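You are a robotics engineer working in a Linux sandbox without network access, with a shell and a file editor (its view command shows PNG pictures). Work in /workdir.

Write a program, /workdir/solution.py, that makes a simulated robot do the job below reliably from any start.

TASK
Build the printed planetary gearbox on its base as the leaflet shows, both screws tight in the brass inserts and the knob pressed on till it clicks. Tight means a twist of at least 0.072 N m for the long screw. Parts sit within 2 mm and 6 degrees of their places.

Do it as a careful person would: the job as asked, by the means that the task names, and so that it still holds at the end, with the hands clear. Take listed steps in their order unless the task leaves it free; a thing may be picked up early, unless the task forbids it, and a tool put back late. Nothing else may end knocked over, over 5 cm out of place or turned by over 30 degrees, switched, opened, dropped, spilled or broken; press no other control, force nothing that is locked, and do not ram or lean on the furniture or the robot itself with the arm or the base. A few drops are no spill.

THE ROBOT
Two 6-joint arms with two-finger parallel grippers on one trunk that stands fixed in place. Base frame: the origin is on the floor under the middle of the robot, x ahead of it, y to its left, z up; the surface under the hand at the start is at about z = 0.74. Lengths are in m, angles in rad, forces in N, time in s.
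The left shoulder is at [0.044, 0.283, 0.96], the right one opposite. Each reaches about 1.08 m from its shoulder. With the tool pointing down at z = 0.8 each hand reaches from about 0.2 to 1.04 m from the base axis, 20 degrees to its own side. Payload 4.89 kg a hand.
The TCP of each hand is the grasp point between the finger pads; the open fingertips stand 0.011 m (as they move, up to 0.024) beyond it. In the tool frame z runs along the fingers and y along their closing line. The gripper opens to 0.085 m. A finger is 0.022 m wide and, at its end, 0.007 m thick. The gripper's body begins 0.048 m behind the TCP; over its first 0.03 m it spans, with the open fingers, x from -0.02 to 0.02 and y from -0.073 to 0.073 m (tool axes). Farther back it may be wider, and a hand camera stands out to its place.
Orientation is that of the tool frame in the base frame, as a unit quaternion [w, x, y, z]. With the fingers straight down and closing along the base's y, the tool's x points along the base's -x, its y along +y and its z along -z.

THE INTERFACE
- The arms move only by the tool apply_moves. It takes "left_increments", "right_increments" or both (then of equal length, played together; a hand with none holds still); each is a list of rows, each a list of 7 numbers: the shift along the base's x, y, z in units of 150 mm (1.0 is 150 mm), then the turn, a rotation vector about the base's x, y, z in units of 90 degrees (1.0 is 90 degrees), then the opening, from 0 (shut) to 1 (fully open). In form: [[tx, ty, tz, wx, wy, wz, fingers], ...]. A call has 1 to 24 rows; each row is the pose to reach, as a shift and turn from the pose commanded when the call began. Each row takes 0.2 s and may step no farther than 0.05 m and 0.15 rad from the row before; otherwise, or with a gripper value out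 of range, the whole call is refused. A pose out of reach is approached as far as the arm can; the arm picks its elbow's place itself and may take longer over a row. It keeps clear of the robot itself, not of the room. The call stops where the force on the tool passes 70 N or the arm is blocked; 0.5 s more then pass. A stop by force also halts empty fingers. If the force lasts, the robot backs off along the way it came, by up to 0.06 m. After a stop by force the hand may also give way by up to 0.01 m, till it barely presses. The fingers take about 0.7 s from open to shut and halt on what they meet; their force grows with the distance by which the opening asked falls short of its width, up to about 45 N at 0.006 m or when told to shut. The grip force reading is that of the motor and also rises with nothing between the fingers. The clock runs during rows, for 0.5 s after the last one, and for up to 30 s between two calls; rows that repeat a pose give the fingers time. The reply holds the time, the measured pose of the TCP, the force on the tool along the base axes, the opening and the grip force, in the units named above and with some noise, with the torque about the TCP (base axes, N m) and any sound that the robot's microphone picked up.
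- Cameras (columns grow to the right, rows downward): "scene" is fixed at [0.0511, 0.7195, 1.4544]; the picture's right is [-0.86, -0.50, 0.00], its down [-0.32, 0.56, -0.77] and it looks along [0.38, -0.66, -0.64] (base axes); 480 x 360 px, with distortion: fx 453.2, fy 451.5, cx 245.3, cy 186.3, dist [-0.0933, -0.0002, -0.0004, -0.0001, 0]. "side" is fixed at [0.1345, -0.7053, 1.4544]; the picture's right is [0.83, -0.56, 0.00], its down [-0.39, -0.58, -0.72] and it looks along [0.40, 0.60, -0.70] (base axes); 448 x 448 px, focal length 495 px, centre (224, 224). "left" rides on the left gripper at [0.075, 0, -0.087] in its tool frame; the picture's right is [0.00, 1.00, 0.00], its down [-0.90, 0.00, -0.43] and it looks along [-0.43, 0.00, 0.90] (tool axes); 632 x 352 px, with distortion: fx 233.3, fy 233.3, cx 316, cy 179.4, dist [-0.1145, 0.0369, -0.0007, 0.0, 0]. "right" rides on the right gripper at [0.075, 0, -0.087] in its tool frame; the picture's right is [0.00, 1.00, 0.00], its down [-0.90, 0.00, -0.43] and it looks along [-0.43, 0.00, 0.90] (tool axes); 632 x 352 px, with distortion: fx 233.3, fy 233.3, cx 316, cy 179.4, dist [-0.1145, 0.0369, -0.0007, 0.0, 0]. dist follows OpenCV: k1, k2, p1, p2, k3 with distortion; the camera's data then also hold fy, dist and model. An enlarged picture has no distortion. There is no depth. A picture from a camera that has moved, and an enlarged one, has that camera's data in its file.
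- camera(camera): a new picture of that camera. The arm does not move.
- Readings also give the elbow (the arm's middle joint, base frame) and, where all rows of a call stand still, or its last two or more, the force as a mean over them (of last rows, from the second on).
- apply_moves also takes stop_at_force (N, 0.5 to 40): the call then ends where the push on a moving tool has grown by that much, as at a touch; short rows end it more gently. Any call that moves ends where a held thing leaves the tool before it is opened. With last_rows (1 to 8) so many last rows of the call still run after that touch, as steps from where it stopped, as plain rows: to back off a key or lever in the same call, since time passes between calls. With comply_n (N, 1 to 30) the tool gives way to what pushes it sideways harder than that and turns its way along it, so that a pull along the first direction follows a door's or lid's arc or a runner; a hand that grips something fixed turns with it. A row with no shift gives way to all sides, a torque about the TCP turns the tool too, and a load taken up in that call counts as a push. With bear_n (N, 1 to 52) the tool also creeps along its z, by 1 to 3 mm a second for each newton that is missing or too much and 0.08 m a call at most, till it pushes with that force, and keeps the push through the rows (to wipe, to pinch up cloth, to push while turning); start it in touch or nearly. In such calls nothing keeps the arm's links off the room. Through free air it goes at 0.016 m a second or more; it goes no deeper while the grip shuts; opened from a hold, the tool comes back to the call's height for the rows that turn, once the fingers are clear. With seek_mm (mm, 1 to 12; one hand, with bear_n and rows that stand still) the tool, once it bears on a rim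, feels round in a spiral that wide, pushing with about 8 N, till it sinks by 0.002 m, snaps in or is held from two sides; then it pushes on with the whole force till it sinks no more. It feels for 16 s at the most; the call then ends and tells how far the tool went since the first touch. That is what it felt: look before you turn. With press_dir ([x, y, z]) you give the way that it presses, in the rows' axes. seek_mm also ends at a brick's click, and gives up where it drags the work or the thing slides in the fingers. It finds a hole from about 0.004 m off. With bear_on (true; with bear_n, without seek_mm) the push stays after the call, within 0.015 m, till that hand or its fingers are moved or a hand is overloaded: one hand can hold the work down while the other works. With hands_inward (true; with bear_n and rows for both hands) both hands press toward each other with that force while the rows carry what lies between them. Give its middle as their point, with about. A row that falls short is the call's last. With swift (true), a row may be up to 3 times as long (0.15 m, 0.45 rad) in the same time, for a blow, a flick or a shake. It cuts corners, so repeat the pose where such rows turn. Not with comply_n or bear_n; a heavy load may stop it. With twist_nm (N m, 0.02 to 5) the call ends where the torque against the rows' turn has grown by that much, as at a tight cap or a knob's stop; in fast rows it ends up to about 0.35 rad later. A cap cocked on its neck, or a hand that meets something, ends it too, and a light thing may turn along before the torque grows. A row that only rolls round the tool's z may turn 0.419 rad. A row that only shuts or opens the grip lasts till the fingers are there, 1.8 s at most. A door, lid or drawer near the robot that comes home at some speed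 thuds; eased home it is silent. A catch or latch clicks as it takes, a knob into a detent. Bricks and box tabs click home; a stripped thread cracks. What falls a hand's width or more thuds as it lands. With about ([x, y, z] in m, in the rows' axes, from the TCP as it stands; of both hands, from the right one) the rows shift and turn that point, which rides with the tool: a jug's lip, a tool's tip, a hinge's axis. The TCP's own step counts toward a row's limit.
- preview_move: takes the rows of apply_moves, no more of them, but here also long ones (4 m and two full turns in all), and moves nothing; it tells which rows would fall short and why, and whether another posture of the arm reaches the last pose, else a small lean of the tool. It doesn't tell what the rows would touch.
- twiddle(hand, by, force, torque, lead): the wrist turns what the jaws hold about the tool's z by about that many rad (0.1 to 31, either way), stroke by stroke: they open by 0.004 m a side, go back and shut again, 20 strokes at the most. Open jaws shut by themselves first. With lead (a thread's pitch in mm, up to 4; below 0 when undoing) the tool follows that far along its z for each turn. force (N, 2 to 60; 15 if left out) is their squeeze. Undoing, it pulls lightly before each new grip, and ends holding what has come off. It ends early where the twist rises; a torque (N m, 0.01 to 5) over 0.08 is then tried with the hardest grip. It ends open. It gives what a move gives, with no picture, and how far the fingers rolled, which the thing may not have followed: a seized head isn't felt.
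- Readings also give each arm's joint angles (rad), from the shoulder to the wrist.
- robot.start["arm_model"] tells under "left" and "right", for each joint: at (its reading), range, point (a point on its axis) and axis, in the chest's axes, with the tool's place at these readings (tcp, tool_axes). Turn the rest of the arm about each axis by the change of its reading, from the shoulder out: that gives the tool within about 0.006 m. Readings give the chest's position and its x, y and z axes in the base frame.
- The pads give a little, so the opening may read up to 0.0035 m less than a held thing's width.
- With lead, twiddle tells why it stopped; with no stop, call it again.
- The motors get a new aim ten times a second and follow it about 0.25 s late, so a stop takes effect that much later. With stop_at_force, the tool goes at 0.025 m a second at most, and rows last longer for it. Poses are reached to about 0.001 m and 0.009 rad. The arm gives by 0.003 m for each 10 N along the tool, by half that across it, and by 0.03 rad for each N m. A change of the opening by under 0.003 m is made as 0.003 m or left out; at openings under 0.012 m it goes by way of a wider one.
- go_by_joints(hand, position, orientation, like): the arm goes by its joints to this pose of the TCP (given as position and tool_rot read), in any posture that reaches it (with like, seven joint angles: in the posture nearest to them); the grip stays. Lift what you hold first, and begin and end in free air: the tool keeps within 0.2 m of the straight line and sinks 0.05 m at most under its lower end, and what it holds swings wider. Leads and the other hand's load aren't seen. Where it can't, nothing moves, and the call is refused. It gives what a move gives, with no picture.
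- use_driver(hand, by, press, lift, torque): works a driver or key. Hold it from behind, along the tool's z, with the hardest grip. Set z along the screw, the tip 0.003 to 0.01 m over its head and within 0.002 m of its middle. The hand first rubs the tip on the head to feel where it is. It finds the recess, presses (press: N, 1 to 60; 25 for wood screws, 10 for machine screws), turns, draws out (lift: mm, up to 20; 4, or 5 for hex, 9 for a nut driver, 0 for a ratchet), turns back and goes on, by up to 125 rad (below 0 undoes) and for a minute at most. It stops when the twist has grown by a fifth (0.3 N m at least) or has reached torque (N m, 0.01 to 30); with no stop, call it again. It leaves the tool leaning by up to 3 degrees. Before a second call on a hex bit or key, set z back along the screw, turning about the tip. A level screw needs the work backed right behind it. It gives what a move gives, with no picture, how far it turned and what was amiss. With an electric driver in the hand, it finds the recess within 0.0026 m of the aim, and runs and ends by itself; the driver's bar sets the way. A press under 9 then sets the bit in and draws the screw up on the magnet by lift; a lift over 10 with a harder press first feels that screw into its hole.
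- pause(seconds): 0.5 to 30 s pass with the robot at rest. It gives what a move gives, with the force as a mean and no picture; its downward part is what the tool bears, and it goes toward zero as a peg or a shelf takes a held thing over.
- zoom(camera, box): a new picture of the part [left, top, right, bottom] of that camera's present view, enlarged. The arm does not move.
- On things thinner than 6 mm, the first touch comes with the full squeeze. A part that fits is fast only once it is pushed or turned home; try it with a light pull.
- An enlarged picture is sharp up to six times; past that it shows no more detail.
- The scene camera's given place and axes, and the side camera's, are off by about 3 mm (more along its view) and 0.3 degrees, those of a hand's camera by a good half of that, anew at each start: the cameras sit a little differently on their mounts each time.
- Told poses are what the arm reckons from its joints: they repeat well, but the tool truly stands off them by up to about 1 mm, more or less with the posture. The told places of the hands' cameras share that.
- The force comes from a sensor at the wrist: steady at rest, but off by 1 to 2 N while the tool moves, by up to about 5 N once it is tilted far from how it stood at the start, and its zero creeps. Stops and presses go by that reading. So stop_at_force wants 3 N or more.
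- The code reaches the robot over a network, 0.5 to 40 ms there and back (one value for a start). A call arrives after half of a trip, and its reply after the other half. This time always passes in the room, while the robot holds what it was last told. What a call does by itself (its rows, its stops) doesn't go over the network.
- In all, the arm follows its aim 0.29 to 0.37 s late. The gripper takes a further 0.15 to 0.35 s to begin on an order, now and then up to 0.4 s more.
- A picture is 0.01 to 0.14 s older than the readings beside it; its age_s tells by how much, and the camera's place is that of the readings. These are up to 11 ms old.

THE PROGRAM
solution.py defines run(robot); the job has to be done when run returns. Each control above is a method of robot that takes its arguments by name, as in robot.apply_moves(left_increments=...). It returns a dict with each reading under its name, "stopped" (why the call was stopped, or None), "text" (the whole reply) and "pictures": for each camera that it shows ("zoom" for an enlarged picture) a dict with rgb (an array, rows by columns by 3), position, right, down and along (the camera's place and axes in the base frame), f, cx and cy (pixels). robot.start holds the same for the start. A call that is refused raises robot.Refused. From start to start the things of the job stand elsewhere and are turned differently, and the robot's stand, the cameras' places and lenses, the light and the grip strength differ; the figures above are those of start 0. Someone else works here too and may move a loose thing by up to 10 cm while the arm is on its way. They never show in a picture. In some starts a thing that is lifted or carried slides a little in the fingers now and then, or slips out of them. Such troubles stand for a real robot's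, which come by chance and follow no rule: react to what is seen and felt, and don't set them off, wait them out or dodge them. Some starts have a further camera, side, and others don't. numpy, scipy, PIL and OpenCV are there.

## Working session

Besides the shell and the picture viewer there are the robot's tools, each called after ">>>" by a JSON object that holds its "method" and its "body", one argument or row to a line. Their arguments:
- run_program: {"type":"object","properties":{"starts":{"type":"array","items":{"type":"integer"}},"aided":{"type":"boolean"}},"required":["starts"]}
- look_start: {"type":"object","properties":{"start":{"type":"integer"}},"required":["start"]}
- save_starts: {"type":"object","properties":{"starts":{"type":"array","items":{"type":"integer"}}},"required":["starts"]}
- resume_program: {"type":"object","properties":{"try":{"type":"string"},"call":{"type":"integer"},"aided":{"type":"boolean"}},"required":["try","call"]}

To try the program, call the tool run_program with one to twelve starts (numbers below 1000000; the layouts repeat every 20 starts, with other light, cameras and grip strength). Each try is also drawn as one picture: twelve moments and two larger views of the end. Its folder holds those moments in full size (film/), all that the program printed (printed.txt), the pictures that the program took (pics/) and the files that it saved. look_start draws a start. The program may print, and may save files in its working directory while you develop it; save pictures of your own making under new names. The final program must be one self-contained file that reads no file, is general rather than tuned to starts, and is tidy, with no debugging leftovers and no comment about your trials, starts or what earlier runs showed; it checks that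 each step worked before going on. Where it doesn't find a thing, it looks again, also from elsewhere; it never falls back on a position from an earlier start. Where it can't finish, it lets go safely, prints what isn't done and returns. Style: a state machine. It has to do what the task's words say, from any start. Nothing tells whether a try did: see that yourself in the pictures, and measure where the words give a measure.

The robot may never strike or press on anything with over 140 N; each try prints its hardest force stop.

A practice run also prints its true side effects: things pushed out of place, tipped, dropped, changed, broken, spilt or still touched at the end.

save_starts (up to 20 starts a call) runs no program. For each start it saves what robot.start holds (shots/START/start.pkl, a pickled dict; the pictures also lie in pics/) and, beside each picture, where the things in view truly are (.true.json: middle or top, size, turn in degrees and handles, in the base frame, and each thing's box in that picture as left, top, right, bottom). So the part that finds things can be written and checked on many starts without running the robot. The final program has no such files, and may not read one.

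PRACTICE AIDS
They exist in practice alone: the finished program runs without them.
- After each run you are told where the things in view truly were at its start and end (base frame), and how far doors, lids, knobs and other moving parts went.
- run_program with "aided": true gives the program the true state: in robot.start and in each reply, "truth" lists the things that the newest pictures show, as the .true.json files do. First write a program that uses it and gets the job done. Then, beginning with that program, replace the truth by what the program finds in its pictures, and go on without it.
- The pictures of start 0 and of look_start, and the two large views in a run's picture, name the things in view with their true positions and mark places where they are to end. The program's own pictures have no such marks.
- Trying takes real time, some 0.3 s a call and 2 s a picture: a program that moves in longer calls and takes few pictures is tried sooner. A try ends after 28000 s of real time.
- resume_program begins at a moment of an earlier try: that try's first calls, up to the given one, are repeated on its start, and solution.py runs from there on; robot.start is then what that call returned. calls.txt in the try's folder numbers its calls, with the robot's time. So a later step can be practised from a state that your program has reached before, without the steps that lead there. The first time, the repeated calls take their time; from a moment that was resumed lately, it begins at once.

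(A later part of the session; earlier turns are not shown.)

```bash
cd /workdir; head -c 29000 src/j_build.py
```

```text
# ---------------------------------------------------------------- the job

HOVER = 0.075
TOOTH = np.pi / 6
BIT = UP * 5 * MM      # the bit's point in the driver's frame
THREAD = 4 * MM        # how far a screw sinks until it is tight
PECKS = 9              # tries to get a part in before it is measured anew
PATIENCE = 9           # troubles in one step before the job is given up


def grip_styles(kind):
    """The ways in which the pads may lie on a thing, the plainest first: cost, and the tool in the thing's frame."""
    full, tip, styles = kind.middle[2] - kind.tips, tip_length(kind.width), []
    for angle in np.arange(-24, 25) * 0.125:
        margins = [0.011] + [margin for margin in (0.007, 0.0045, 0.003, 0.0016) if angle]
        for margin, side in sorted({(margin, side * (margin < 0.011)) for margin in margins for side in (-1, 1)}):
            depth = full if margin == 0.011 else min(full, margin)
            tool = pose(kind.middle) @ lean(angle) @ DOWN @ shift(side * (0.011 - margin), 0, depth - tip)
            beyond = max(kind.tips - carry(tool, [(-0.011, 0, tip), (0.011, 0, tip)])[:, 2].min(), 0)
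            unseen = angle < 0 and not kind.stands   # the camera could not tell where a rod's end is
            styles.append((10 * abs(angle) + 0.6 * beyond / MM + 0.5 * (0.011 / margin - 1) + 3 * unseen, tool))
    return sorted(styles, key=lambda style: style[0])


def grip_frames(thing):
    """The thing's pose, turned about its axis in the ways in which the jaws can close on it."""
    kind, place = thing.kind, thing.place
    if kind in (RING, COVER, DRIVER):
        angles = np.arange(0, 2 * np.pi, kind.period if tilt_of(place) < 0.5 else np.pi / 2)
    else:
        angles = np.arange(24) * np.pi / 12 + np.arctan2(place[2, 1], place[2, 0]) * (tilt_of(place) > 0.01)
    return [frame for frame in (place @ spin(angle) for angle in angles) if abs(frame[2, 1]) < 0.4]


def grip_width(kind):
    return max(kind.width + (12 if kind.period else 8) * MM, 14 * MM)


def free_width(kind):
    return max(kind.width + 5 * MM, 12.5 * MM)


def drawn_back(tool, height):
    return shift(z=height) @ tool @ shift(z=-0.05)


class Builder(Bench):
    """The state machine. Each state is a method that returns the name of the next state."""

    def __init__(self, robot):
        super().__init__(robot)
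        self.index = 0
        self.troubles = 0
        self.part = None       # the thing being worked with
        self.approach = None   # the tool pose that grips it
        self.goal = None       # its pose when it is home
        self.early = 0.0       # how far above that the hand has to let it go
        self.entrance = None   # its pose just before it goes in
        self.failed = []       # hands and tool poses that did not work in this step
        self.slack_screws = []
        self.steadying = False

    @property
    def step(self):
        return STEPS[min(self.index, len(STEPS) - 1)]

    @property
    def sure(self):
        """The share of the part's edges that must agree with the pictures. If it is hard to find, less will do."""
        return self.part.kind.sure * max(1 - 0.1 * self.troubles, 0.7)

    def run(self, state="survey"):
        while state:
            try:
                state = getattr(self, state)()
            except (Trouble, self.robot.Refused) as trouble:
                print(f"{self.step.name}: {trouble}")
                self.troubles += 1
                state = "recover" if self.troubles < PATIENCE else "give_up"

    # ------------------------------------------------------------ learning the table

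    def survey(self):
        self.right.rise(max(SURVEY_HEIGHT - self.right.aim[2, 3], 0), 0.04)
        survey = self.take_survey(0.03 * (self.troubles % 3))
        bases, self.fixtures = survey.find(BASE), {}
        driver = self.find_driver(survey)
        self.find_fixtures(survey)
        if not bases or len(self.fixtures) < 3:
            raise Trouble("the base or a stand of the kit is not to be seen")
        self.base = Thing(BASE, bases[0])
        self.find_things(survey, driver, [])
        self.calibrate(self.right)
        for view in survey.views:
            view.correct(self.right.mount)
        self.find_things(survey, driver, [*CARRIERS, PLANET, RING, SUN, COVER, KNOB])
        self.calibrate(self.left)
        self.first_survey, self.first_room, self.troubles = survey, self.room, 0
        return "choose"

    def search(self):
        part, aside = self.part, 0.04 * (self.troubles % 3 == 2)
        part.place = self.find_driver(self.take_survey(aside)) if part.kind is DRIVER else self.hunt(part, aside, self.sure)
        part.lost = False
        return "choose"

    # ------------------------------------------------------------ taking a part

    def distrust(self, hand, tool):
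        """The cost of trying again what has failed."""
        return sum(2 + 5 * (np.linalg.norm(tool - other) < 0.5) for failer, other in self.failed
                   if failer is hand and apart(tool, other) < 0.05)

    def best_grasp(self, thing, hands, near=None):
        """The cost, hand and tool pose of the best way to grip a thing."""
        relief, width, frames = self.relief(thing), grip_width(thing.kind), grip_frames(thing)
        seat = pointing_down(self.seat_of(self.step)[:3, 3] + UP * (thing.kind.tips + 0.024))
        handicaps = {hand: 2 * (hand is not self.hand) + (hand is self.left) + 20 * (not relief.allows(hand, seat))
                     for hand in hands}
        best = np.inf, None, None
        for style_cost, style in grip_styles(thing.kind):
            if style_cost > best[0]:
                break
            for frame, hand in itertools.product(frames, hands):
                tool = frame @ style
                cost = style_cost + 10 * abs(frame[2, 1]) + handicaps[hand]
                if tool[2, 2] > -0.45 or cost > best[0]:
                    continue
                cost += hand.strain(tool) + self.distrust(hand, tool)
                cost += 0 if near is None else 8 * np.linalg.norm(tool - near)
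                if cost < best[0] and hand.reaches(tool @ shift(z=-HOVER)) and relief.allows(hand, tool):
                    cost += max(relief.cramp(hand, tool @ shift(z=-back), width) for back in (0, 0.015, 0.04))
                    best = min(best, (cost, hand, tool), key=lambda option: option[0])
        return best

    def choose(self):
        """Picks the part for the step, and the hand and the grip that suit it best."""
        if self.index == len(STEPS):
            return "finish"
        kind = self.step.kind
        if not any(thing.kind is kind for thing in self.loose):
            self.loose.append(Thing(kind, shift(*self.base.top[:2], TABLE), lost=True))
        parts = [thing for thing in self.loose if thing.kind is kind]
        parts = [thing for thing in parts if thing.has_fallen] or parts
        self.part = next((thing for thing in parts if thing.lost), None)
        if self.part:
            return "search"
        plans, hands = [], [self.right] if kind is DRIVER else [self.left, self.right]
        for thing in parts:
            flips = int(kind.either_way and tilt_of(thing.place) > 1.2)
            for thing.place in [thing.place] + [thing.place @ shift(z=kind.height) @ lean(np.pi)] * flips:
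                plans.append((*self.best_grasp(thing, hands), thing, thing.place))
        _, hand, self.approach, self.part, self.part.place = min(plans, key=lambda plan: plan[0])
        if hand is None:
            self.part.lost = True
            raise Trouble("no hand reaches it")
        self.use(hand)
        return "pick"

    def measure_part(self):
        """Measures the part from above and from where the hand will come."""
        hand, part, kind = self.hand, self.part, self.part.kind
        is_tilted = tilt_of(part.place) > 0.2
        in_hole = not (kind.stands or is_tilted)
        blinds, relief = self.blinds() if in_hole else [], self.relief(part)
        margin = 0.7 * (kind.size if is_tilted else kind.width) + 0.015
        views = [self.look_at(part.top if in_hole else part.centre, hand.heading(self.approach), margin, blinds=blinds)]
        self.travel(hand, self.approach @ shift(z=-HOVER))
        views.append(hand.look(part.middle, margin + min(kind.height, 0.08) / 6, blinds))
        if in_hole:
            found = locate(kind, views, part.place, doubts(5, 0.7, 0.02, 0.1 if kind.period else 0))
        elif kind.stands:
            found = locate(kind, views, part.place, doubts(5, 0.7 + 1.3 * is_tilted, 0.3, 0.1 * bool(kind.period or is_tilted)))
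        else:
            found = trace(kind, views, relief, part.centre, np.arctan2(part.place[1, 2], part.place[0, 2]))
        if kind.stands and found.share < min(kind.sure + 0.15, PLAIN):
            other = rummage(kind, views, part.centre, relief.grounds(part.centre, kind.size / 2))
            found = other if other.beats(found) else found
        has_gone = kind.stands and fit(kind.shape, views[-1:], found.place, doubts(0.3, 0.3)).share < self.sure / 2
        if has_gone or found.share < self.sure or not self.is_unclaimed(part, carry(found.place, UP * kind.height / 2)):
            part.lost = True
            raise Trouble("it is not where it was")
        place = found.place
        part.place = upright(place @ pose(kind.middle)) @ pose(-kind.middle) if tilt_of(place) < 0.1 else place
        if kind.teeth:
            part.place = to_tooth(kind, views, part.place)

    def pick(self):
        hand, part, kind = self.hand, self.part, self.part.kind
        hand.opening = grip_width(kind)
        self.failed.append((hand, self.approach))
        self.measure_part()
        self.failed.pop()
        tool = self.best_grasp(part, [hand], self.approach)[2]
        if tool is None or np.linalg.norm(tool - self.approach) > 0.5:
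            raise Trouble("it does not lie as it seemed to")
        self.failed.append((hand, tool))
        if not kind.stands and tilt_of(part.place) > 1:
            tool = shift(z=-1.5 * MM) @ tool   # the fingertips must touch the ground to get under a rod's middle
        hull = carry(inverse(tool) @ part.place, kind.hull)
        near = tool @ shift(z=-min(tip_length(kind.width) - hull[:, 2].min() + 4 * MM, HOVER))
        if not hand.go(near):
            raise Trouble("the hand did not get to it")
        hand.settle(near, UP * tip_length(kind.width), 0.5 * MM)
        if not hand.go(shift(*(hand.aim - near)[:2, 3]) @ tool, step=3 * MM, stop_at_force=5):
            if np.linalg.norm((hand.tool - tool)[:3, 3]) > 1.8 * MM:
                raise Trouble("the fingers met something")
        hand.set_fingers(kind.width - 3 * MM if kind is BEARING else 0)
        if not max(kind.width - 4 * MM, hand.opening + 1.5 * MM) < hand.width < kind.width + 2 * MM:
            part.lost = True
            raise Trouble("the fingers did not close on it")
        self.failed.pop()
        hand.take(part)
        hand.rise(0.04 if kind.stands else 0.075, 8 * MM)
        hand.measure_grasp()
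        return "carry"

    # ------------------------------------------------------------ building it in

    def seat_of(self, step):
        if step.kind is DRIVER:
            return self.fixtures[BLOCK].place
        x, y = np.multiply(PINS[step.spot] if step.kind is PLANET else step.spot, MM)
        if step.kind is PLANET:
            x, y, _ = carry(inverse(self.base.place) @ self.last(*CARRIERS).place, (x, y, 0))
        return self.base.place @ shift(x, y, step.seat)

    def turns_at(self, step):
        """The poses at its seat that the step's part may take. Gears are turned so that their teeth mesh."""
        seat, kind = self.seat_of(step), step.kind
        first, pitch = 0, kind.period if kind in (RING, COVER, DRIVER) else np.pi / 24
        if kind in (PLANET, MIDDLE_CARRIER, SUN):
            driven = yaw_of(inverse(self.base.place) @ self.last(*CARRIERS).place)
            first, pitch = (TOOTH / 2 - 2 * driven if kind is PLANET else 4 * driven), TOOTH
        return [seat @ spin(first + angle) for angle in np.arange(0, 2 * np.pi - 1e-6, pitch)]

    def best_goal(self, goals, slack, extra_cost):
        """Of poses for the held part the one that suits the hand best: cost, pose, and how early to let go."""
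        hand, relief, best = self.hand, self.relief(), (np.inf, None, 0)
        for goal, early in itertools.product(goals, np.linspace(0, slack, 6)):
            tool = shift(z=early) @ goal @ inverse(hand.grasp)
            cost = hand.strain(tool) + 6 * early / slack + extra_cost(goal)
            if cost < best[0] and hand.reaches(shift(z=0.1) @ tool) and relief.allows(hand, tool):
                cost += relief.cramp(hand, shift(z=0.5 * MM) @ tool, free_width(self.part.kind))
                best = min(best, (cost, goal, early), key=lambda option: option[0])
        return best

    def awkwardness(self, goal):
        """The middle carrier's pins are kept away from the dowels; the driver goes back as it stood."""
        if self.part.kind is MIDDLE_CARRIER:
            return 8 * abs(wrap(yaw_of(inverse(self.base.place) @ goal) - np.pi / 4 - np.pi / 6, np.pi / 3))
        if self.part.kind is DRIVER:
            return 10 * abs(yaw_of(inverse(self.part.place) @ goal))
        return 0

    def measure_carrier(self, view):
        top, count = self.last(*CARRIERS), self.step.spot
        shape = top.kind.shape
        for pin in range(count):
            shape = shape.plus(PLANET.shape, np.r_[PINS[pin], 0] * MM + UP * (top.kind.height - 11 * MM))
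        top.place = locate(top.kind, [view], top.place, doubts(2, 0.1, 0.002, 0.5), 2 * MM, shape).place
        for pin in range(count):
            self.built[pin - count].place = self.seat_of(STEPS[self.index - count + pin])

    def dowel_drift(self, view):
        """How far the dowels' tops stand from where they would if the dowels did not lean in their holes."""
        view.blinds += [thing.blind for thing in (self.base, *self.built) if thing.kind in (BASE, RING)]
        drifts = []
        for dowel in (thing for thing in self.built if thing.kind is DOWEL):
            found = fit(DOWEL.shape, [view], dowel.place, doubts(0.1, 0.3, 0.02), pivot=UP * 0.01)
            drifts.append((carry(found.place, UP * DOWEL.height) - dowel.top)[:2] * (found.share > DOWEL.sure))
        return np.mean(drifts, axis=0)

    def measure_block(self):
        block = self.fixtures[BLOCK]
        found = locate(BLOCK, [self.hand.look_past(block.top, 0.07)], block.place, doubts(3, 0, 0, 0.04), 8 * MM)
        if found.share < BLOCK.sure:
            block.lost = True
            raise Trouble("the block is not where it was")
        block.place = found.place

    def carry(self):
        """Holds the part over its place, so far back that the camera sees both, and measures both."""
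        hand, step, kind = self.hand, self.step, self.part.kind
        leaning = np.arccos(np.clip(-hand.grasp[2, 2], -1, 1))
        if kind is DRIVER and self.slack_screws and leaning < 0.12:
            return "drive" if self.steadying else "steady"
        cost, self.goal, self.early = self.best_goal(self.turns_at(step), 0.85 * step.slack, self.awkwardness)
        if kind is not DRIVER and leaning > 0.1 and (cost > 25 or (kind.teeth and leaning > 0.6)):
            return "set_down"
        if self.goal is None:
            raise Trouble("the hand does not reach its place")
        over = shift(z=step.entry + 0.045) @ self.goal @ inverse(hand.grasp)
        self.hover(hand, over @ shift(-min(kind.width / 2 + 11 * MM, 0.04)), shift(z=0.03) @ over)
        hand.measure_grasp()
        drift = 0, 0
        if kind is DRIVER:
            self.measure_block()
        else:
            view = self.measure_stack(hand)
            if kind is PLANET:
                self.measure_carrier(view)
            elif kind in (RING, COVER):
                drift = self.dowel_drift(view)
        self.goal = min(self.turns_at(step), key=lambda goal: np.linalg.norm(goal - self.goal))
        self.entrance = shift(*drift, step.entry + 3 * MM) @ self.goal
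        return "insert"

    def turned(self, tool, angle):
        """A tool pose, turned about the axis of the part that is held."""
        pivot = pose((tool @ self.hand.grasp)[:3, 3])
        return pivot @ spin(angle) @ inverse(pivot) @ tool

    def insert(self):
        """Lowers the part. Where it is stopped, it is eased in or lifted a little and tried close by."""
        hand, step = self.hand, self.step
        above = self.entrance @ inverse(hand.grasp)
        hand.go(shift(z=max((hand.aim - above)[2, 3], 0)) @ above, step=0.02)
        if not hand.go(above, step=5 * MM, stop_at_force=5):
            raise Trouble("it met something on the way down")
        hand.settle(above, hand.grasp[:3, 3], 0.35 * MM)
        depth = self.early - (5 * MM if self.early == 0 or step.press else 2 * MM)
        home = aim = shift(*(hand.aim - above)[:2, 3], depth) @ self.goal @ inverse(hand.grasp)
        for attempt in range(PECKS):
            hand.go(aim, step=1.5 * MM, stop_at_force=5)
            enough = min(self.early + (1.3 + attempt) * MM, step.slack)
            if (hand.held - self.goal)[2, 3] < (step.slack + 0.15 * MM * attempt if step.press else enough):
                return "release"
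            if step.press and attempt % 2 == 0:
                hand.bear(10, 4)
                hand.go(hand.tool)
            elif step.twist and attempt % 2 == 0:
                leaning = shift(z=(hand.tool - aim)[2, 3] - 1 * MM) @ aim
                hand.play([self.turned(leaning, step.twist * np.sin(t)) for t in np.linspace(0, 2 * np.pi, 24)])
            else:
                hand.rise(3 * MM)
                angle, radius = 2.4 * attempt + self.troubles, (0.7 + 0.08 * attempt) * (1 + self.troubles / 5) * MM
                aim = shift(radius * np.cos(angle), radius * np.sin(angle)) @ self.turned(home, np.sin(2 * attempt) / 70)
                hand.go(shift(z=(hand.aim - aim)[2, 3]) @ aim)
        raise Trouble("it does not go in")

    def let_go(self, place):
        hand = self.hand
        hand.load.place, hand.load = place, None
        hand.set_fingers(free_width(self.part.kind))
        hand.rise(0.03, 8 * MM)

    def release(self):
        self.let_go(self.goal)
        return "press" if self.step.press else "check"

    def press(self):
        """Pushes the part home with the fingertips. A bearing that rests on its pocket's rim is stirred by its shaft."""
        hand, part = self.hand, self.part
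        hand.opening = 12.5 * MM
        down = pointing_down(part.top + UP * tip_length(hand.opening), hand.heading(hand.aim))
        hand.go(shift(z=0.03) @ down, shift(z=9 * MM) @ down, step=8 * MM)
        for radius in (1.5 * MM, 2.2 * MM, None):
            hand.go(shift(z=-5 * MM) @ down, step=1.5 * MM, stop_at_force=5)
            hand.bear(self.step.press)
            if part.kind is KNOB and "snap" not in hand.heard:
                hand.bear(50)
            if part.kind is KNOB or radius is None or (hand.tool - down)[2, 3] < 1.4 * MM:
                break
            hand.go(shift(z=6.5 * MM) @ down, step=4 * MM)
            if self.built:
                hand.set_fingers(0)
                hand.stir(radius)
                hand.set_fingers(12.5 * MM)
        hand.go(shift(z=0.03) @ down, step=0.01)
        return "check"

    def number_pins(self, carrier):
        """The last planet leaves the fingers the least room, so it gets the pin that is farthest from the dowels."""
        dowels, last_pin = [thing for thing in self.built if thing.kind is DOWEL], shift(*np.multiply(PINS[-1], MM))
        carrier.place = max((carrier.place @ spin(turns * carrier.kind.period) for turns in range(3)),
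                            key=lambda place: min(apart(place @ last_pin, dowel.place) for dowel in dowels))

    def check(self):
        """Makes sure that the part is home, from other sides too if the first look leaves a doubt."""
        hand, part, kind = self.hand, self.part, self.part.kind
        margin, blinds = 0.65 * kind.width + 0.015, self.blinds()
        play = 5 if kind is DRIVER else 1   # the driver may lean in its block
        doubt = doubts(0.3 * play ** 2, 3, 0.02, 0.3 if kind.period else 0)
        hand.rise(0.03)
        views = [hand.look(part.top, margin, blinds)]
        for yaw in (0.8, -0.8, None):
            place, share, _ = locate(kind, views, part.place, doubt, 2 * MM * play)
            is_low = abs((place - part.place)[2, 3]) < 1.6 * MM * play
            is_plain = len(views) > 1 or apart(place, part.place) < MM * play   # one view may take height for shift
            if share > 0.6 * kind.sure and is_low and is_plain and tilt_of(place) < 0.07:
                break
            if yaw is None:
                part.lost = True
                raise Trouble("it does not sit in its place")
            views.append(self.look_at(part.top, yaw, margin, 0.0, blinds))
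            doubt[:2] = 1 * MM * play
        if kind in (*CARRIERS, DRIVER):
            part.place = upright(place @ pose(kind.middle)) @ pose(-kind.middle)
        if kind is MIDDLE_CARRIER:
            self.number_pins(part)
        if kind is DRIVER:
            return "check_screws"
        if kind is SCREW:
            self.slack_screws.append(part)
        self.loose.remove(part)
        self.built.append(part)
        return "advance"

    def advance(self):
        self.index, self.troubles, self.failed = self.index + 1, 0, []
        self.left.heard = self.right.heard = ""
        return "choose"

    def lower_to(self, place, early=0.0):
        """Stands the held part at a pose and lets it go, unless something is in the way."""
        hand = self.hand
        tool = shift(z=early) @ place @ inverse(hand.grasp)
        self.hover(hand, shift(z=0.02) @ tool)
        hand.go(shift(z=-2 * MM) @ tool, step=3 * MM, stop_at_force=4)
        if (hand.tool - tool)[2, 3] > 0.015:
            raise Trouble("there is something in the way")
        self.let_go(place)

    def set_down(self):
        """Puts the part on a free spot to be gripped anew: a rod lying, any other as upright as the hand can."""
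        hand, part = self.hand, self.part
        frame = hand.grasp @ spin(np.arctan2(-hand.grasp[1, 0], hand.grasp[1, 1]))
        leaning = np.arctan2(-frame[2, 0], -frame[2, 2])
        tilts = np.arange(0, abs(leaning) + 0.01, 0.15) if part.kind.stands else [np.pi / 2]
        goals = [spin(yaw) @ lean(np.copysign(tilt, leaning)) @ inverse(frame) @ hand.grasp
                 for tilt in tilts for yaw in np.arange(12) * np.pi / 6]
        goals = [shift(z=TABLE - carry(goal, part.kind.hull)[:, 2].min()) @ goal for goal in goals]
        options = [self.best_goal([shift(*spot[:2]) @ goal for goal in goals], 5 * MM, lambda goal: 9 * tilt_of(goal))
                   for spot in self.relief().free_spots((0.42, 0.05 * hand.side), 4)]
        _, goal, early = min(enumerate(options), key=lambda option: option[0] + option[1][0])[1]
        if goal is None:
            raise Trouble("there is no place to put it down")
        self.lower_to(goal, early)
        part.lost, self.troubles = tilt_of(goal) > 0.2, self.troubles + 1
        return "choose" if self.troubles < PATIENCE else "give_up"

    # ------------------------------------------------------------ tightening

    def withdraw_driver(self):
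        hand = self.right
        self.hover(hand, shift(z=0.1) @ self.part.place @ inverse(hand.grasp))

    def steady(self):
        """Stands the left hand's shut fingers on the base plate, so that the driver cannot spin the gearbox."""
        hand, relief, options = self.left, self.relief(), []
        toward = unit((hand.shoulder - self.base.top) * (1, 1, 0) + (0, 0.3, 0))
        spots = carry(self.base.place, [(x * MM, y * MM, 0.01) for x in (-49, 49) for y in (-24, 0, 24)])
        for spot, heading, angle in itertools.product(spots, np.arange(24) * np.pi / 12, (0.5, 0.6, 0.75)):
            tool = pose(spot) @ spin(heading) @ lean(-angle) @ DOWN @ shift(-0.011, 0, -tip_length(0))
            away, handy = -spin(heading)[:3, 0] @ (spot - self.base.top), -spin(heading)[:3, 0] @ toward
            if away > 0.02 and handy > 0.2 and hand.reaches(drawn_back(tool, 0.06)) and relief.allows(hand, tool):
                cost = relief.cramp(hand, shift(z=2 * MM) @ tool, 0) + self.distrust(hand, tool)
                lever = min(apart(pose(spot), screw.place) for screw in self.slack_screws)
                options.append((cost - 40 * (away + lever) - 4 * handy + 3 * abs(angle - 0.6), tool))
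        if not options:
            raise Trouble("the left hand cannot hold the base")
        tool, hand.opening = min(options, key=lambda option: option[0])[1], FULL_WIDTH
        stance = inverse(self.base.place) @ tool
        self.withdraw_driver()
        self.steadying = True
        self.failed.append((hand, tool))
        self.hover(hand, drawn_back(tool, 0.06))
        self.measure_stack(hand)
        tool, hand.opening = self.base.place @ stance, 0
        if hand.go(drawn_back(tool, 0.01), shift(z=0.01) @ tool, step=0.01, stop_at_force=6):
            hand.go(shift(z=-5 * MM) @ tool, step=2 * MM, stop_at_force=5)
        if np.linalg.norm((hand.tool - tool)[:3, 3]) > 4 * MM:
            raise Trouble("the left hand did not get to the base plate")
        self.failed.pop()
        return "drive"

    def stop_steadying(self):
        if self.steadying:
            hand = self.left
            if self.right.load:
                self.withdraw_driver()
            hand.go(shift(z=0.01) @ hand.tool, drawn_back(hand.tool, 0.06), step=0.01)
            self.park(hand)
            self.steadying = False

    def run_screw(self, head):
        """Sets the bit in the recess and pushes, which starts the driver. Returns whether its clutch has clicked."""
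        hand = self.right
        hand.go(shift(z=-0.015) @ hand.aim, step=1.5 * MM, stop_at_force=4)
        hand.bear(6)
        hand.heard = ""
        if carry(hand.held, BIT)[2] > head[2] - 1.2 * MM:   # it stands on the head, so the recess must be felt for
            hand.go(shift(z=5 * MM) @ hand.tool)
            hand.read(self.robot.use_driver(hand=hand.name, by=60, press=14, lift=4, torque=0.3))
            hand.aim = hand.tool
            return "click" in hand.heard
        for force in (13, 14, 14, 14, 16, 18):
            hand.bear(force)
            if "click" in hand.heard:
                return carry(hand.held, BIT)[2] < head[2] - THREAD
        return False

    def draw_bit(self, idle_twist):
        """Draws the bit out. The twist that is left would wedge it in the recess, so that is rolled off first."""
        hand = self.right
        hand.go(hand.tool)
        for _ in range(8):
            if abs(hand.twist - idle_twist) < 0.06:
                break
            hand.go(self.turned(hand.aim, 0.06 * (hand.twist - idle_twist)))
        hand.rise(0.03, 0.01)

    def drive(self):
        """Tightens a screw. The driver's camera side is turned away from the hand that steadies."""
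        hand, screw = self.right, self.slack_screws[0]
        self.left.bear(22, bear_on=True)
        bearing = spin(yaw_of(pointing_down((0, 0, 0), np.pi / 2) @ hand.grasp)) @ pose(-BIT)
        self.hover(hand, pose(screw.top + UP * 0.03) @ bearing @ inverse(hand.grasp))
        hand.measure_grasp()
        self.measure_stack(hand)
        found = locate(SCREW, [hand.look_past(screw.top, 0.025)], screw.place, doubts(1, 0.3), 2 * MM, SCREW_HEAD)
        head = carry(found.place, UP * SCREW.height) if found.share > SCREW.sure else screw.top
        above = pose(head + UP * 5 * MM) @ bearing @ inverse(hand.grasp)
        if not hand.go(shift(z=0.02) @ above, above, step=5 * MM, stop_at_force=6):
            raise Trouble("the bit met something")
        hand.settle(above, carry(hand.grasp, BIT), 0.4 * MM)
        idle_twist = hand.twist
        is_tight = self.run_screw(head)
        self.draw_bit(idle_twist)
        if not is_tight:
            raise Trouble("the driver did not run the screw tight")
        self.slack_screws.remove(screw)
        if not self.slack_screws:
            self.stop_steadying()
        return "carry"

    def check_screws(self):
        """Makes sure, in slanting views from two sides, that both heads have come down on the cover."""
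        screws, blinds = [thing for thing in self.built if thing.kind is SCREW], [self.last(COVER).blind]
        self.hand.opening, views = FULL_WIDTH, []
        for yaw in (0.8, -0.8):
            self.look_at(self.last(SUN).top, yaw, 0.04, -0.01)
            self.measure_stack(self.hand)
            views.append([self.hand.look(screw.top, 0.02, blinds) for screw in screws])
        for screw, sights in zip(screws, zip(*views)):
            raised, sunk = (fit(SCREW_HEAD, sights, shift(z=-depth) @ screw.place, doubts(0.5,
```

```bash
cd /workdir; tail -c +29001 src/j_build.py
```

```text
 0.7))
                            for depth in (0, THREAD))
            if raised.beats(sunk) and screw not in self.slack_screws:
                self.slack_screws.append(screw)
        if self.slack_screws:
            raise Trouble("a screw is not down")
        return "advance"

    # ------------------------------------------------------------ when things go wrong, and the end

    def back_off(self):
        """Gets the hands out of touch with the work."""
        hand, step = self.hand, self.step
        self.left.rest()
        self.right.rest()
        if hand.load:
            hand.rise(max(TABLE + step.seat + step.entry + 5 * MM - hand.held[2, 3], 0), 4 * MM)
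        else:
            hand.set_fingers(max(hand.opening, grip_width(step.kind)))
            hand.go(hand.aim @ shift(z=-0.04), step=0.01)
        self.stop_steadying()

    def recover(self):
        if self.first_survey is None:
            return "survey"
        self.back_off()
        block = self.fixtures[BLOCK]
        if self.base.lost:
            self.move_stack(self.find_anew(self.base, self.stack_shape(), self.deck().top))
        if block.lost:
            block.place = self.find_anew(block, BLOCK.shape, block.top)
        if self.hand.load:
            return "set_down" if self.troubles % 3 == 0 and self.part.kind.stands else "carry"
        return "choose"

    def give_up(self):
        """Puts what is held back where it came from, or else on a free spot."""
        if self.troubles > PATIENCE + 3:
            return "report"
        if self.first_survey is not None:
            self.back_off()
        if self.hand.load and self.troubles > PATIENCE:
            return "set_down"
        if self.hand.load:
            self.lower_to(self.part.place)
        return "finish"

    def finish(self):
        self.park(self.hand)
        return "report"

    def report(self):
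        left = [step.name for step in STEPS[self.index:]]
        print("Not done: " + "; ".join(left) if left else "The gearbox is built.")


def run(robot):
    Builder(robot).run()
```

```bash
cd /workdir; cat dev/wrap.py; cat runs/034_start143/printed.txt | head -30; wc runs/034_start143/log.txt; grep -n "draw_bit\|drive\|run_screw" runs/034_start143/log.txt | cut -c1-260 | head -90
```

```text
"""dev wrapper: logs calls and fits, saves overlays and the state at every transition"""
import sys, os, time, pickle, traceback, io, copyreg
sys.path.insert(0,'/workdir/dev')
import dv; from dv import G, np, cv2, show, overlay, mont
class Proxy:
    def __init__(s,robot,n=0): s._r=robot; s.n=n; s.start=robot.start; s.Refused=robot.Refused; s.t=0
    def __getattr__(s,name):
        f=getattr(s._r,name)
        def call(**k):
            r=f(**k); s.n+=1; s.t=r.get('t',s.t)
            extra=[l for l in r['text'].split('\n') if l and not l.startswith(('t:','left_','right_','chest'))]
            extra=[l for l in extra if 'by as much as was asked' not in l]
            if name!='zoom' and extra: print('      #%d %s: %s'%(s.n,name,' | '.join(extra)[:400]))
            return r
        return call
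KINDS={v.name:v for v in vars(G).values() if isinstance(v,G.Kind)}
class Pick(pickle.Pickler):
    def persistent_id(s,o):
        if isinstance(o,Proxy): return 'robot'
        if isinstance(o,G.Kind): return 'kind:'+o.name
        if isinstance(o,G.Room):
            if not hasattr(o,'_file'):
                o._file='room%d.pkl'%s.n; pickle.dump({k:v for k,v in vars(o).items()},open(o._file,'wb'))
            return 'room:'+o._file
        if isinstance(o,G.Survey):
            if not hasattr(o,'_file'):
                o._file='survey%d.pkl'%s.n
                for v in o.views: v.softened={}
                pickle.dump(o.views,open(o._file,'wb'))
            return 'surv:'+o._file
def unpick(path,robot):
    class U(pickle.Unpickler):
        def persistent_load(s,p):
            if p=='robot': return robot
            if p.startswith('kind:'): return KINDS[p[5:]]
            if p.startswith('surv:'): return G.Survey(pickle.load(open(os.path.join(os.path.dirname(path),p[5:]),'rb')))
            r=G.Room.__new__(G.Room); r.__dict__.update(pickle.load(open(os.path.join(os.path.dirname(path),p[5:]),'rb'))); del r._file; return r
    return U(open(path,'rb')).load()
def instrument(R,verbose=1):
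    shots=[]; depth=[0]
    def logged(name,fn,get):
        def f(*a,**k):
            depth[0]+=1
            try: out=fn(*a,**k)
            finally: depth[0]-=1
            if depth[0]==0:
                shape,views,place=get(a,k); caller=sys._getframe(1).f_code.co_name
                d=(out[0][:3,3]-place[:3,3])*1e3
                print('    %-14s #%d %s share %.2f  moved %5.2f %5.2f %5.2f'%(caller,R.n,show(out[0]),out[1],*d))
                for v in views[-2:]:
                    im=overlay(v,shape,out[0],crop=250); cv2.putText(im,'%d %s %.2f'%(R.n,caller[:13],out[1]),(2,12),0,0.42,(0,255,255),1,cv2.LINE_AA); shots.append(im)
            return out
        return f
    def quiet(fn):
        def f(*a,**k):
            depth[0]+=1
            try: return fn(*a,**k)
            finally: depth[0]-=1
        return f
    G.fit=logged('fit',G.fit,lambda a,k:(a[0],a[1],a[2]))
    G.locate=logged('locate',G.locate,lambda a,k:(k.get('shape') or (a[5] if len(a)>5 else a[0].shape),a[1],a[2]))
    G.rummage=logged('rummage',G.rummage,lambda a,k:(a[0].shape,a[1],G.pose(a[2])))
    fh=G.fit_held
    def held(kind,views,tool,grasp):
        depth[0]+=1
        try: out=fh(kind,views,tool,grasp)
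        finally: depth[0]-=1
        d=(G.carry(G.inverse(tool)@out[0].place,kind.middle)-G.carry(grasp,kind.middle))*1e3
        print('    %-14s #%d %s share %.2f  in tool %5.2f %5.2f %5.2f %s'%('grasp',R.n,show(out[0].place),out[0].share,*d,'MOVED' if out[1] else ''))
        for v in views:
            im=overlay(v,kind.shape,out[0].place,crop=250); cv2.putText(im,'%d grasp %.2f'%(R.n,out[0].share),(2,12),0,0.42,(0,255,255),1,cv2.LINE_AA); shots.append(im)
        return out
    G.fit_held=held
    G.calibrate=quiet(G.calibrate); G.Survey.measure=quiet(G.Survey.measure)
    play=G.Hand.play
    def logplay(s,poses,**o):
        ok=False
        try:
            ok=play(s,poses,**o); return ok
        finally:
            f=sys._getframe(1); names=[]
            while f and len(names)<2 and f.f_code.co_filename.endswith('_all.py'): names.append(f.f_code.co_name); f=f.f_back
            if verbose>1 or (verbose and (o or not ok or 'travel' not in names)) :
                e=(s.tool[:3,3]-poses[-1][:3,3])*1e3
                print('      %-20s #%d %s %s err %5.1f %5.1f %5.1f F %5.1f %5.1f %5.1f w %.1f T %.2f %s'%('<'.join(names),R.n,s.name[0],show(s.tool@G.DOWN),*e,*s.force,s.width*1e3,s.twist,'' if ok else 'STOP'))
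    G.Hand.play=logplay
    return shots
def main(robot,resume=None,stop=None,verbose=1,hook=None,limit=5400):
    out=sys.stdout; sys.stdout=open('log.txt','w',buffering=1); err=''
    print(os.getcwd()); R=Proxy(robot); shots=instrument(R,verbose); t0=time.time(); c0=time.process_time()
    if resume:
        state,B,R.n=unpick(resume,R)
    else: state,B='survey',G.Builder(R)
    if hook: state=hook(B,state) or state
    for name,fn in list(vars(G.Builder).items()):
        if name in STATES:
            def mk(name,fn):
                def f(self):
                    if (stop and stop(self,name)) or time.time()-t0>limit or os.path.exists('/workdir/STOP') or os.path.exists('STOP'): raise KeyboardInterrupt
                    with open('state%04d.pkl'%R.n,'wb') as fh:
                        p=Pick(fh); p.n=R.n; p.dump((name,self,R.n))
                    print('== %s [%s] call %d t=%.0f real %.0f cpu %.0f'%(name,G.STEPS[min(self.index,len(G.STEPS)-1)].name,R.n,R.t,time.time()-t0,time.process_time()-c0))
                    out=fn(self)
                    if name=='survey':
                        for t in self.things(): print('   ',t.kind.name,show(t.place))
                        for h in (self.right,self.left): print('    mount',h.name,h.mount*1e3)
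                    if name=='choose' and out=='pick': print('    plan',self.hand.name,show(self.approach@G.DOWN),'part',show(self.part.place))
                    return out
                return f
            setattr(G.Builder,name,mk(name,fn))
    try: B.run(state)
    except KeyboardInterrupt: print('stopped as asked')
    except Exception as e: traceback.print_exc(file=sys.stdout); err=repr(e)[:150]
    for k in range(0,len(shots),30): mont(shots[k:k+30],'fits%d.jpg'%(k//30),6)
    import resource
    msg='END index %d calls %d real %.0f cpu %.0f mem %d %s'%(B.index,R.n,time.time()-t0,time.process_time()-c0,resource.getrusage(resource.RUSAGE_SELF).ru_maxrss//1024,err)
    print(msg); sys.stdout=out; print(msg)
STATES=set('survey search choose pick carry insert release press check set_down steady drive check_screws recover give_up finish report'.split())
END index 8 calls 270 real 1333 cpu 80 mem 282 
  484  8023 48615 runs/034_start143/log.txt
26:      go<find_driver       #20 r [ 503.22 -257.69 1120.12] yaw   -0.1 tilt  0.1 err   0.2   0.3   0.1 F   0.4   0.5   0.2 w 85.1 T -0.01 
28:      go<find_driver       #22 r [ 502.55 -397.66 1119.85] yaw   -0.1 tilt  0.1 err  -0.4   0.3  -0.2 F  -0.3  -0.1  -0.2 w 85.1 T -0.01 
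32:    find_driver    #23 [ 498.00 -321.75  740.00] yaw  101.9 tilt  0.0 share 0.85  moved -1.16 -0.78  0.00
59:    driver [ 499.16 -320.96  741.29] yaw  101.2 tilt  0.6
353:== choose [the screws tightened and the driver back in its block] call 194 t=387 real 781 cpu 77
358:== pick [the screws tightened and the driver back in its block] call 196 t=394 real 789 cpu 77
371:== carry [the screws tightened and the driver back in its block] call 206 t=411 real 813 cpu 77
372:== steady [the screws tightened and the driver back in its block] call 206 t=411 real 813 cpu 77
381:== drive [the screws tightened and the driver back in its block] call 212 t=428 real 847 cpu 78
383:      bear<drive           #213 l [ 489.97   68.58  774.39] yaw  -59.4 tilt 43.6 err  -0.3   0.5  -0.3 F  -2.0   2.3  19.6 w 0.0 T 0.01 
387:    drive          #218 [ 558.34    4.61  768.99] yaw  -60.1 tilt  0.0 share 0.52  moved -0.73  0.18 -0.01
389:      go<drive             #219 r [ 558.45    5.54 1037.25] yaw   89.8 tilt  0.2 err   0.0   0.9   0.5 F  -0.1  -0.1  -3.1 w 41.9 T 0.00 
391:      settle<drive         #220 r [ 558.15    5.44 1036.65] yaw   89.8 tilt  0.2 err   0.0   1.0   0.3 F   0.3  -0.1  -3.0 w 41.9 T 0.00 
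393:      go<run_screw         #221 r [ 557.75    5.14 1029.35] yaw   89.8 tilt  0.2 err  -0.4   0.7   8.0 F   0.4   0.2  -2.4 w 41.9 T 0.02 STOP
395:      bear<run_screw       #222 r [ 557.75    4.84 1029.05] yaw   89.8 tilt  0.3 err  -0.4   0.4  -0.3 F   0.4   0.4   2.6 w 41.9 T 0.01 
397:      bear<run_screw       #223 r [ 557.85    5.04 1027.35] yaw   89.8 tilt  0.3 err   0.1   0.2  -0.9 F  -0.1   0.2   7.9 w 41.9 T 0.01 
399:      bear<run_screw       #224 r [ 557.85    4.74 1024.85] yaw   89.8 tilt  0.3 err   0.0  -0.3  -0.1 F  -0.4   0.2   9.4 w 41.9 T 0.02 
401:      bear<run_screw       #225 r [ 558.25    5.04 1023.75] yaw   90.9 tilt  0.2 err   0.4   0.3   1.7 F  -0.2   0.3  10.4 w 41.9 T 0.56 
403:      go<draw_bit          #226 r [ 558.15    5.24 1023.75] yaw   90.5 tilt  0.2 err  -0.1   0.2   0.0 F   0.2   0.3   5.6 w 41.9 T 0.34 
405:      go<draw_bit          #227 r [ 557.95    5.34 1023.75] yaw   91.0 tilt  0.1 err  -0.3   0.3   0.0 F   0.1  -0.0   3.5 w 41.9 T 0.02 
408:== carry [the screws tightened and the driver back in its block] call 228 t=454 real 1135 cpu 79
409:== drive [the screws tightened and the driver back in its block] call 228 t=454 real 1135 cpu 79
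411:      bear<drive           #229 l [ 489.97   68.58  774.39] yaw  -59.3 tilt 43.9 err   0.0   0.0   5.9 F  -1.0   0.4  21.9 w 0.0 T -0.01 
415:    drive          #234 [ 520.44   56.08  769.00] yaw  -75.0 tilt  0.0 share 0.55  moved  0.05  0.85 -0.00
417:      go<drive             #235 r [ 520.23   56.30 1036.93] yaw   90.0 tilt  0.5 err  -0.2   0.2   0.3 F   0.1   0.1  -2.8 w 41.9 T 0.01 
419:      settle<drive         #236 r [ 521.63   54.70 1036.73] yaw   90.0 tilt  0.5 err   0.7  -0.7   0.3 F  -0.1   0.2  -2.9 w 41.9 T 0.01 
421:      settle<drive         #237 r [ 520.23   55.80 1035.93] yaw   90.0 tilt  0.5 err  -0.3   0.0  -0.4 F   0.1   0.1  -3.1 w 41.9 T 0.01 
423:      settle<drive         #238 r [ 520.93   55.10 1036.53] yaw   90.0 tilt  0.5 err  -0.1  -0.3  -0.3 F  -0.0   0.0  -3.1 w 41.9 T 0.00 
425:      go<run_screw         #239 r [ 520.33   55.50 1028.93] yaw   90.0 tilt  0.5 err  -0.7   0.1   7.1 F   0.1   0.1  -2.8 w 41.9 T -0.01 STOP
427:      bear<run_screw       #240 r [ 521.03   55.20 1028.23] yaw   89.8 tilt  0.5 err   0.0  -0.2  -0.7 F  -0.3   0.8   2.2 w 41.9 T 0.00 
429:      bear<run_screw       #241 r [ 521.03   55.70 1026.33] yaw   90.0 tilt  0.5 err   0.0   0.5  -1.2 F  -0.7   0.4   8.2 w 41.9 T 0.02 
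431:      bear<run_screw       #242 r [ 520.83   55.40 1023.93] yaw   90.2 tilt  0.5 err  -0.2  -0.3   0.1 F  -0.6   0.9   9.4 w 41.9 T 0.24 
433:      bear<run_screw       #243 r [ 520.93   55.50 1023.93] yaw   90.6 tilt  0.5 err   0.1   0.1   2.8 F  -1.2   0.6  10.4 w 41.9 T 0.34 
435:      go<draw_bit          #244 r [ 520.53   55.90 1023.93] yaw   90.5 tilt  0.4 err  -0.4   0.4   0.0 F  -0.3   0.7   6.3 w 41.9 T 0.26 
437:      go<draw_bit          #245 r [ 521.23   55.40 1023.93] yaw   90.9 tilt  0.6 err   0.3  -0.1   0.0 F  -1.2   0.7   6.6 w 41.9 T 0.02 
445:== carry [the screws tightened and the driver back in its block] call 249 t=493 real 1282 cpu 79
449:== insert [the screws tightened and the driver back in its block] call 253 t=495 real 1287 cpu 80
465:== release [the screws tightened and the driver back in its block] call 261 t=516 real 1316 cpu 80
470:== check [the screws tightened and the driver back in its block] call 263 t=519 real 1318 cpu 80
474:== check_screws [the screws tightened and the driver back in its block] call 265 t=520 real 1321 cpu 80
477:== choose [the screws tightened and the driver back in its block] call 268 t=524 real 1326 cpu 80
478:== finish [the screws tightened and the driver back in its block] call 268 t=524 real 1326 cpu 80
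482:== report [the screws tightened and the driver back in its block] call 270 t=531 real 1333 cpu 80
```

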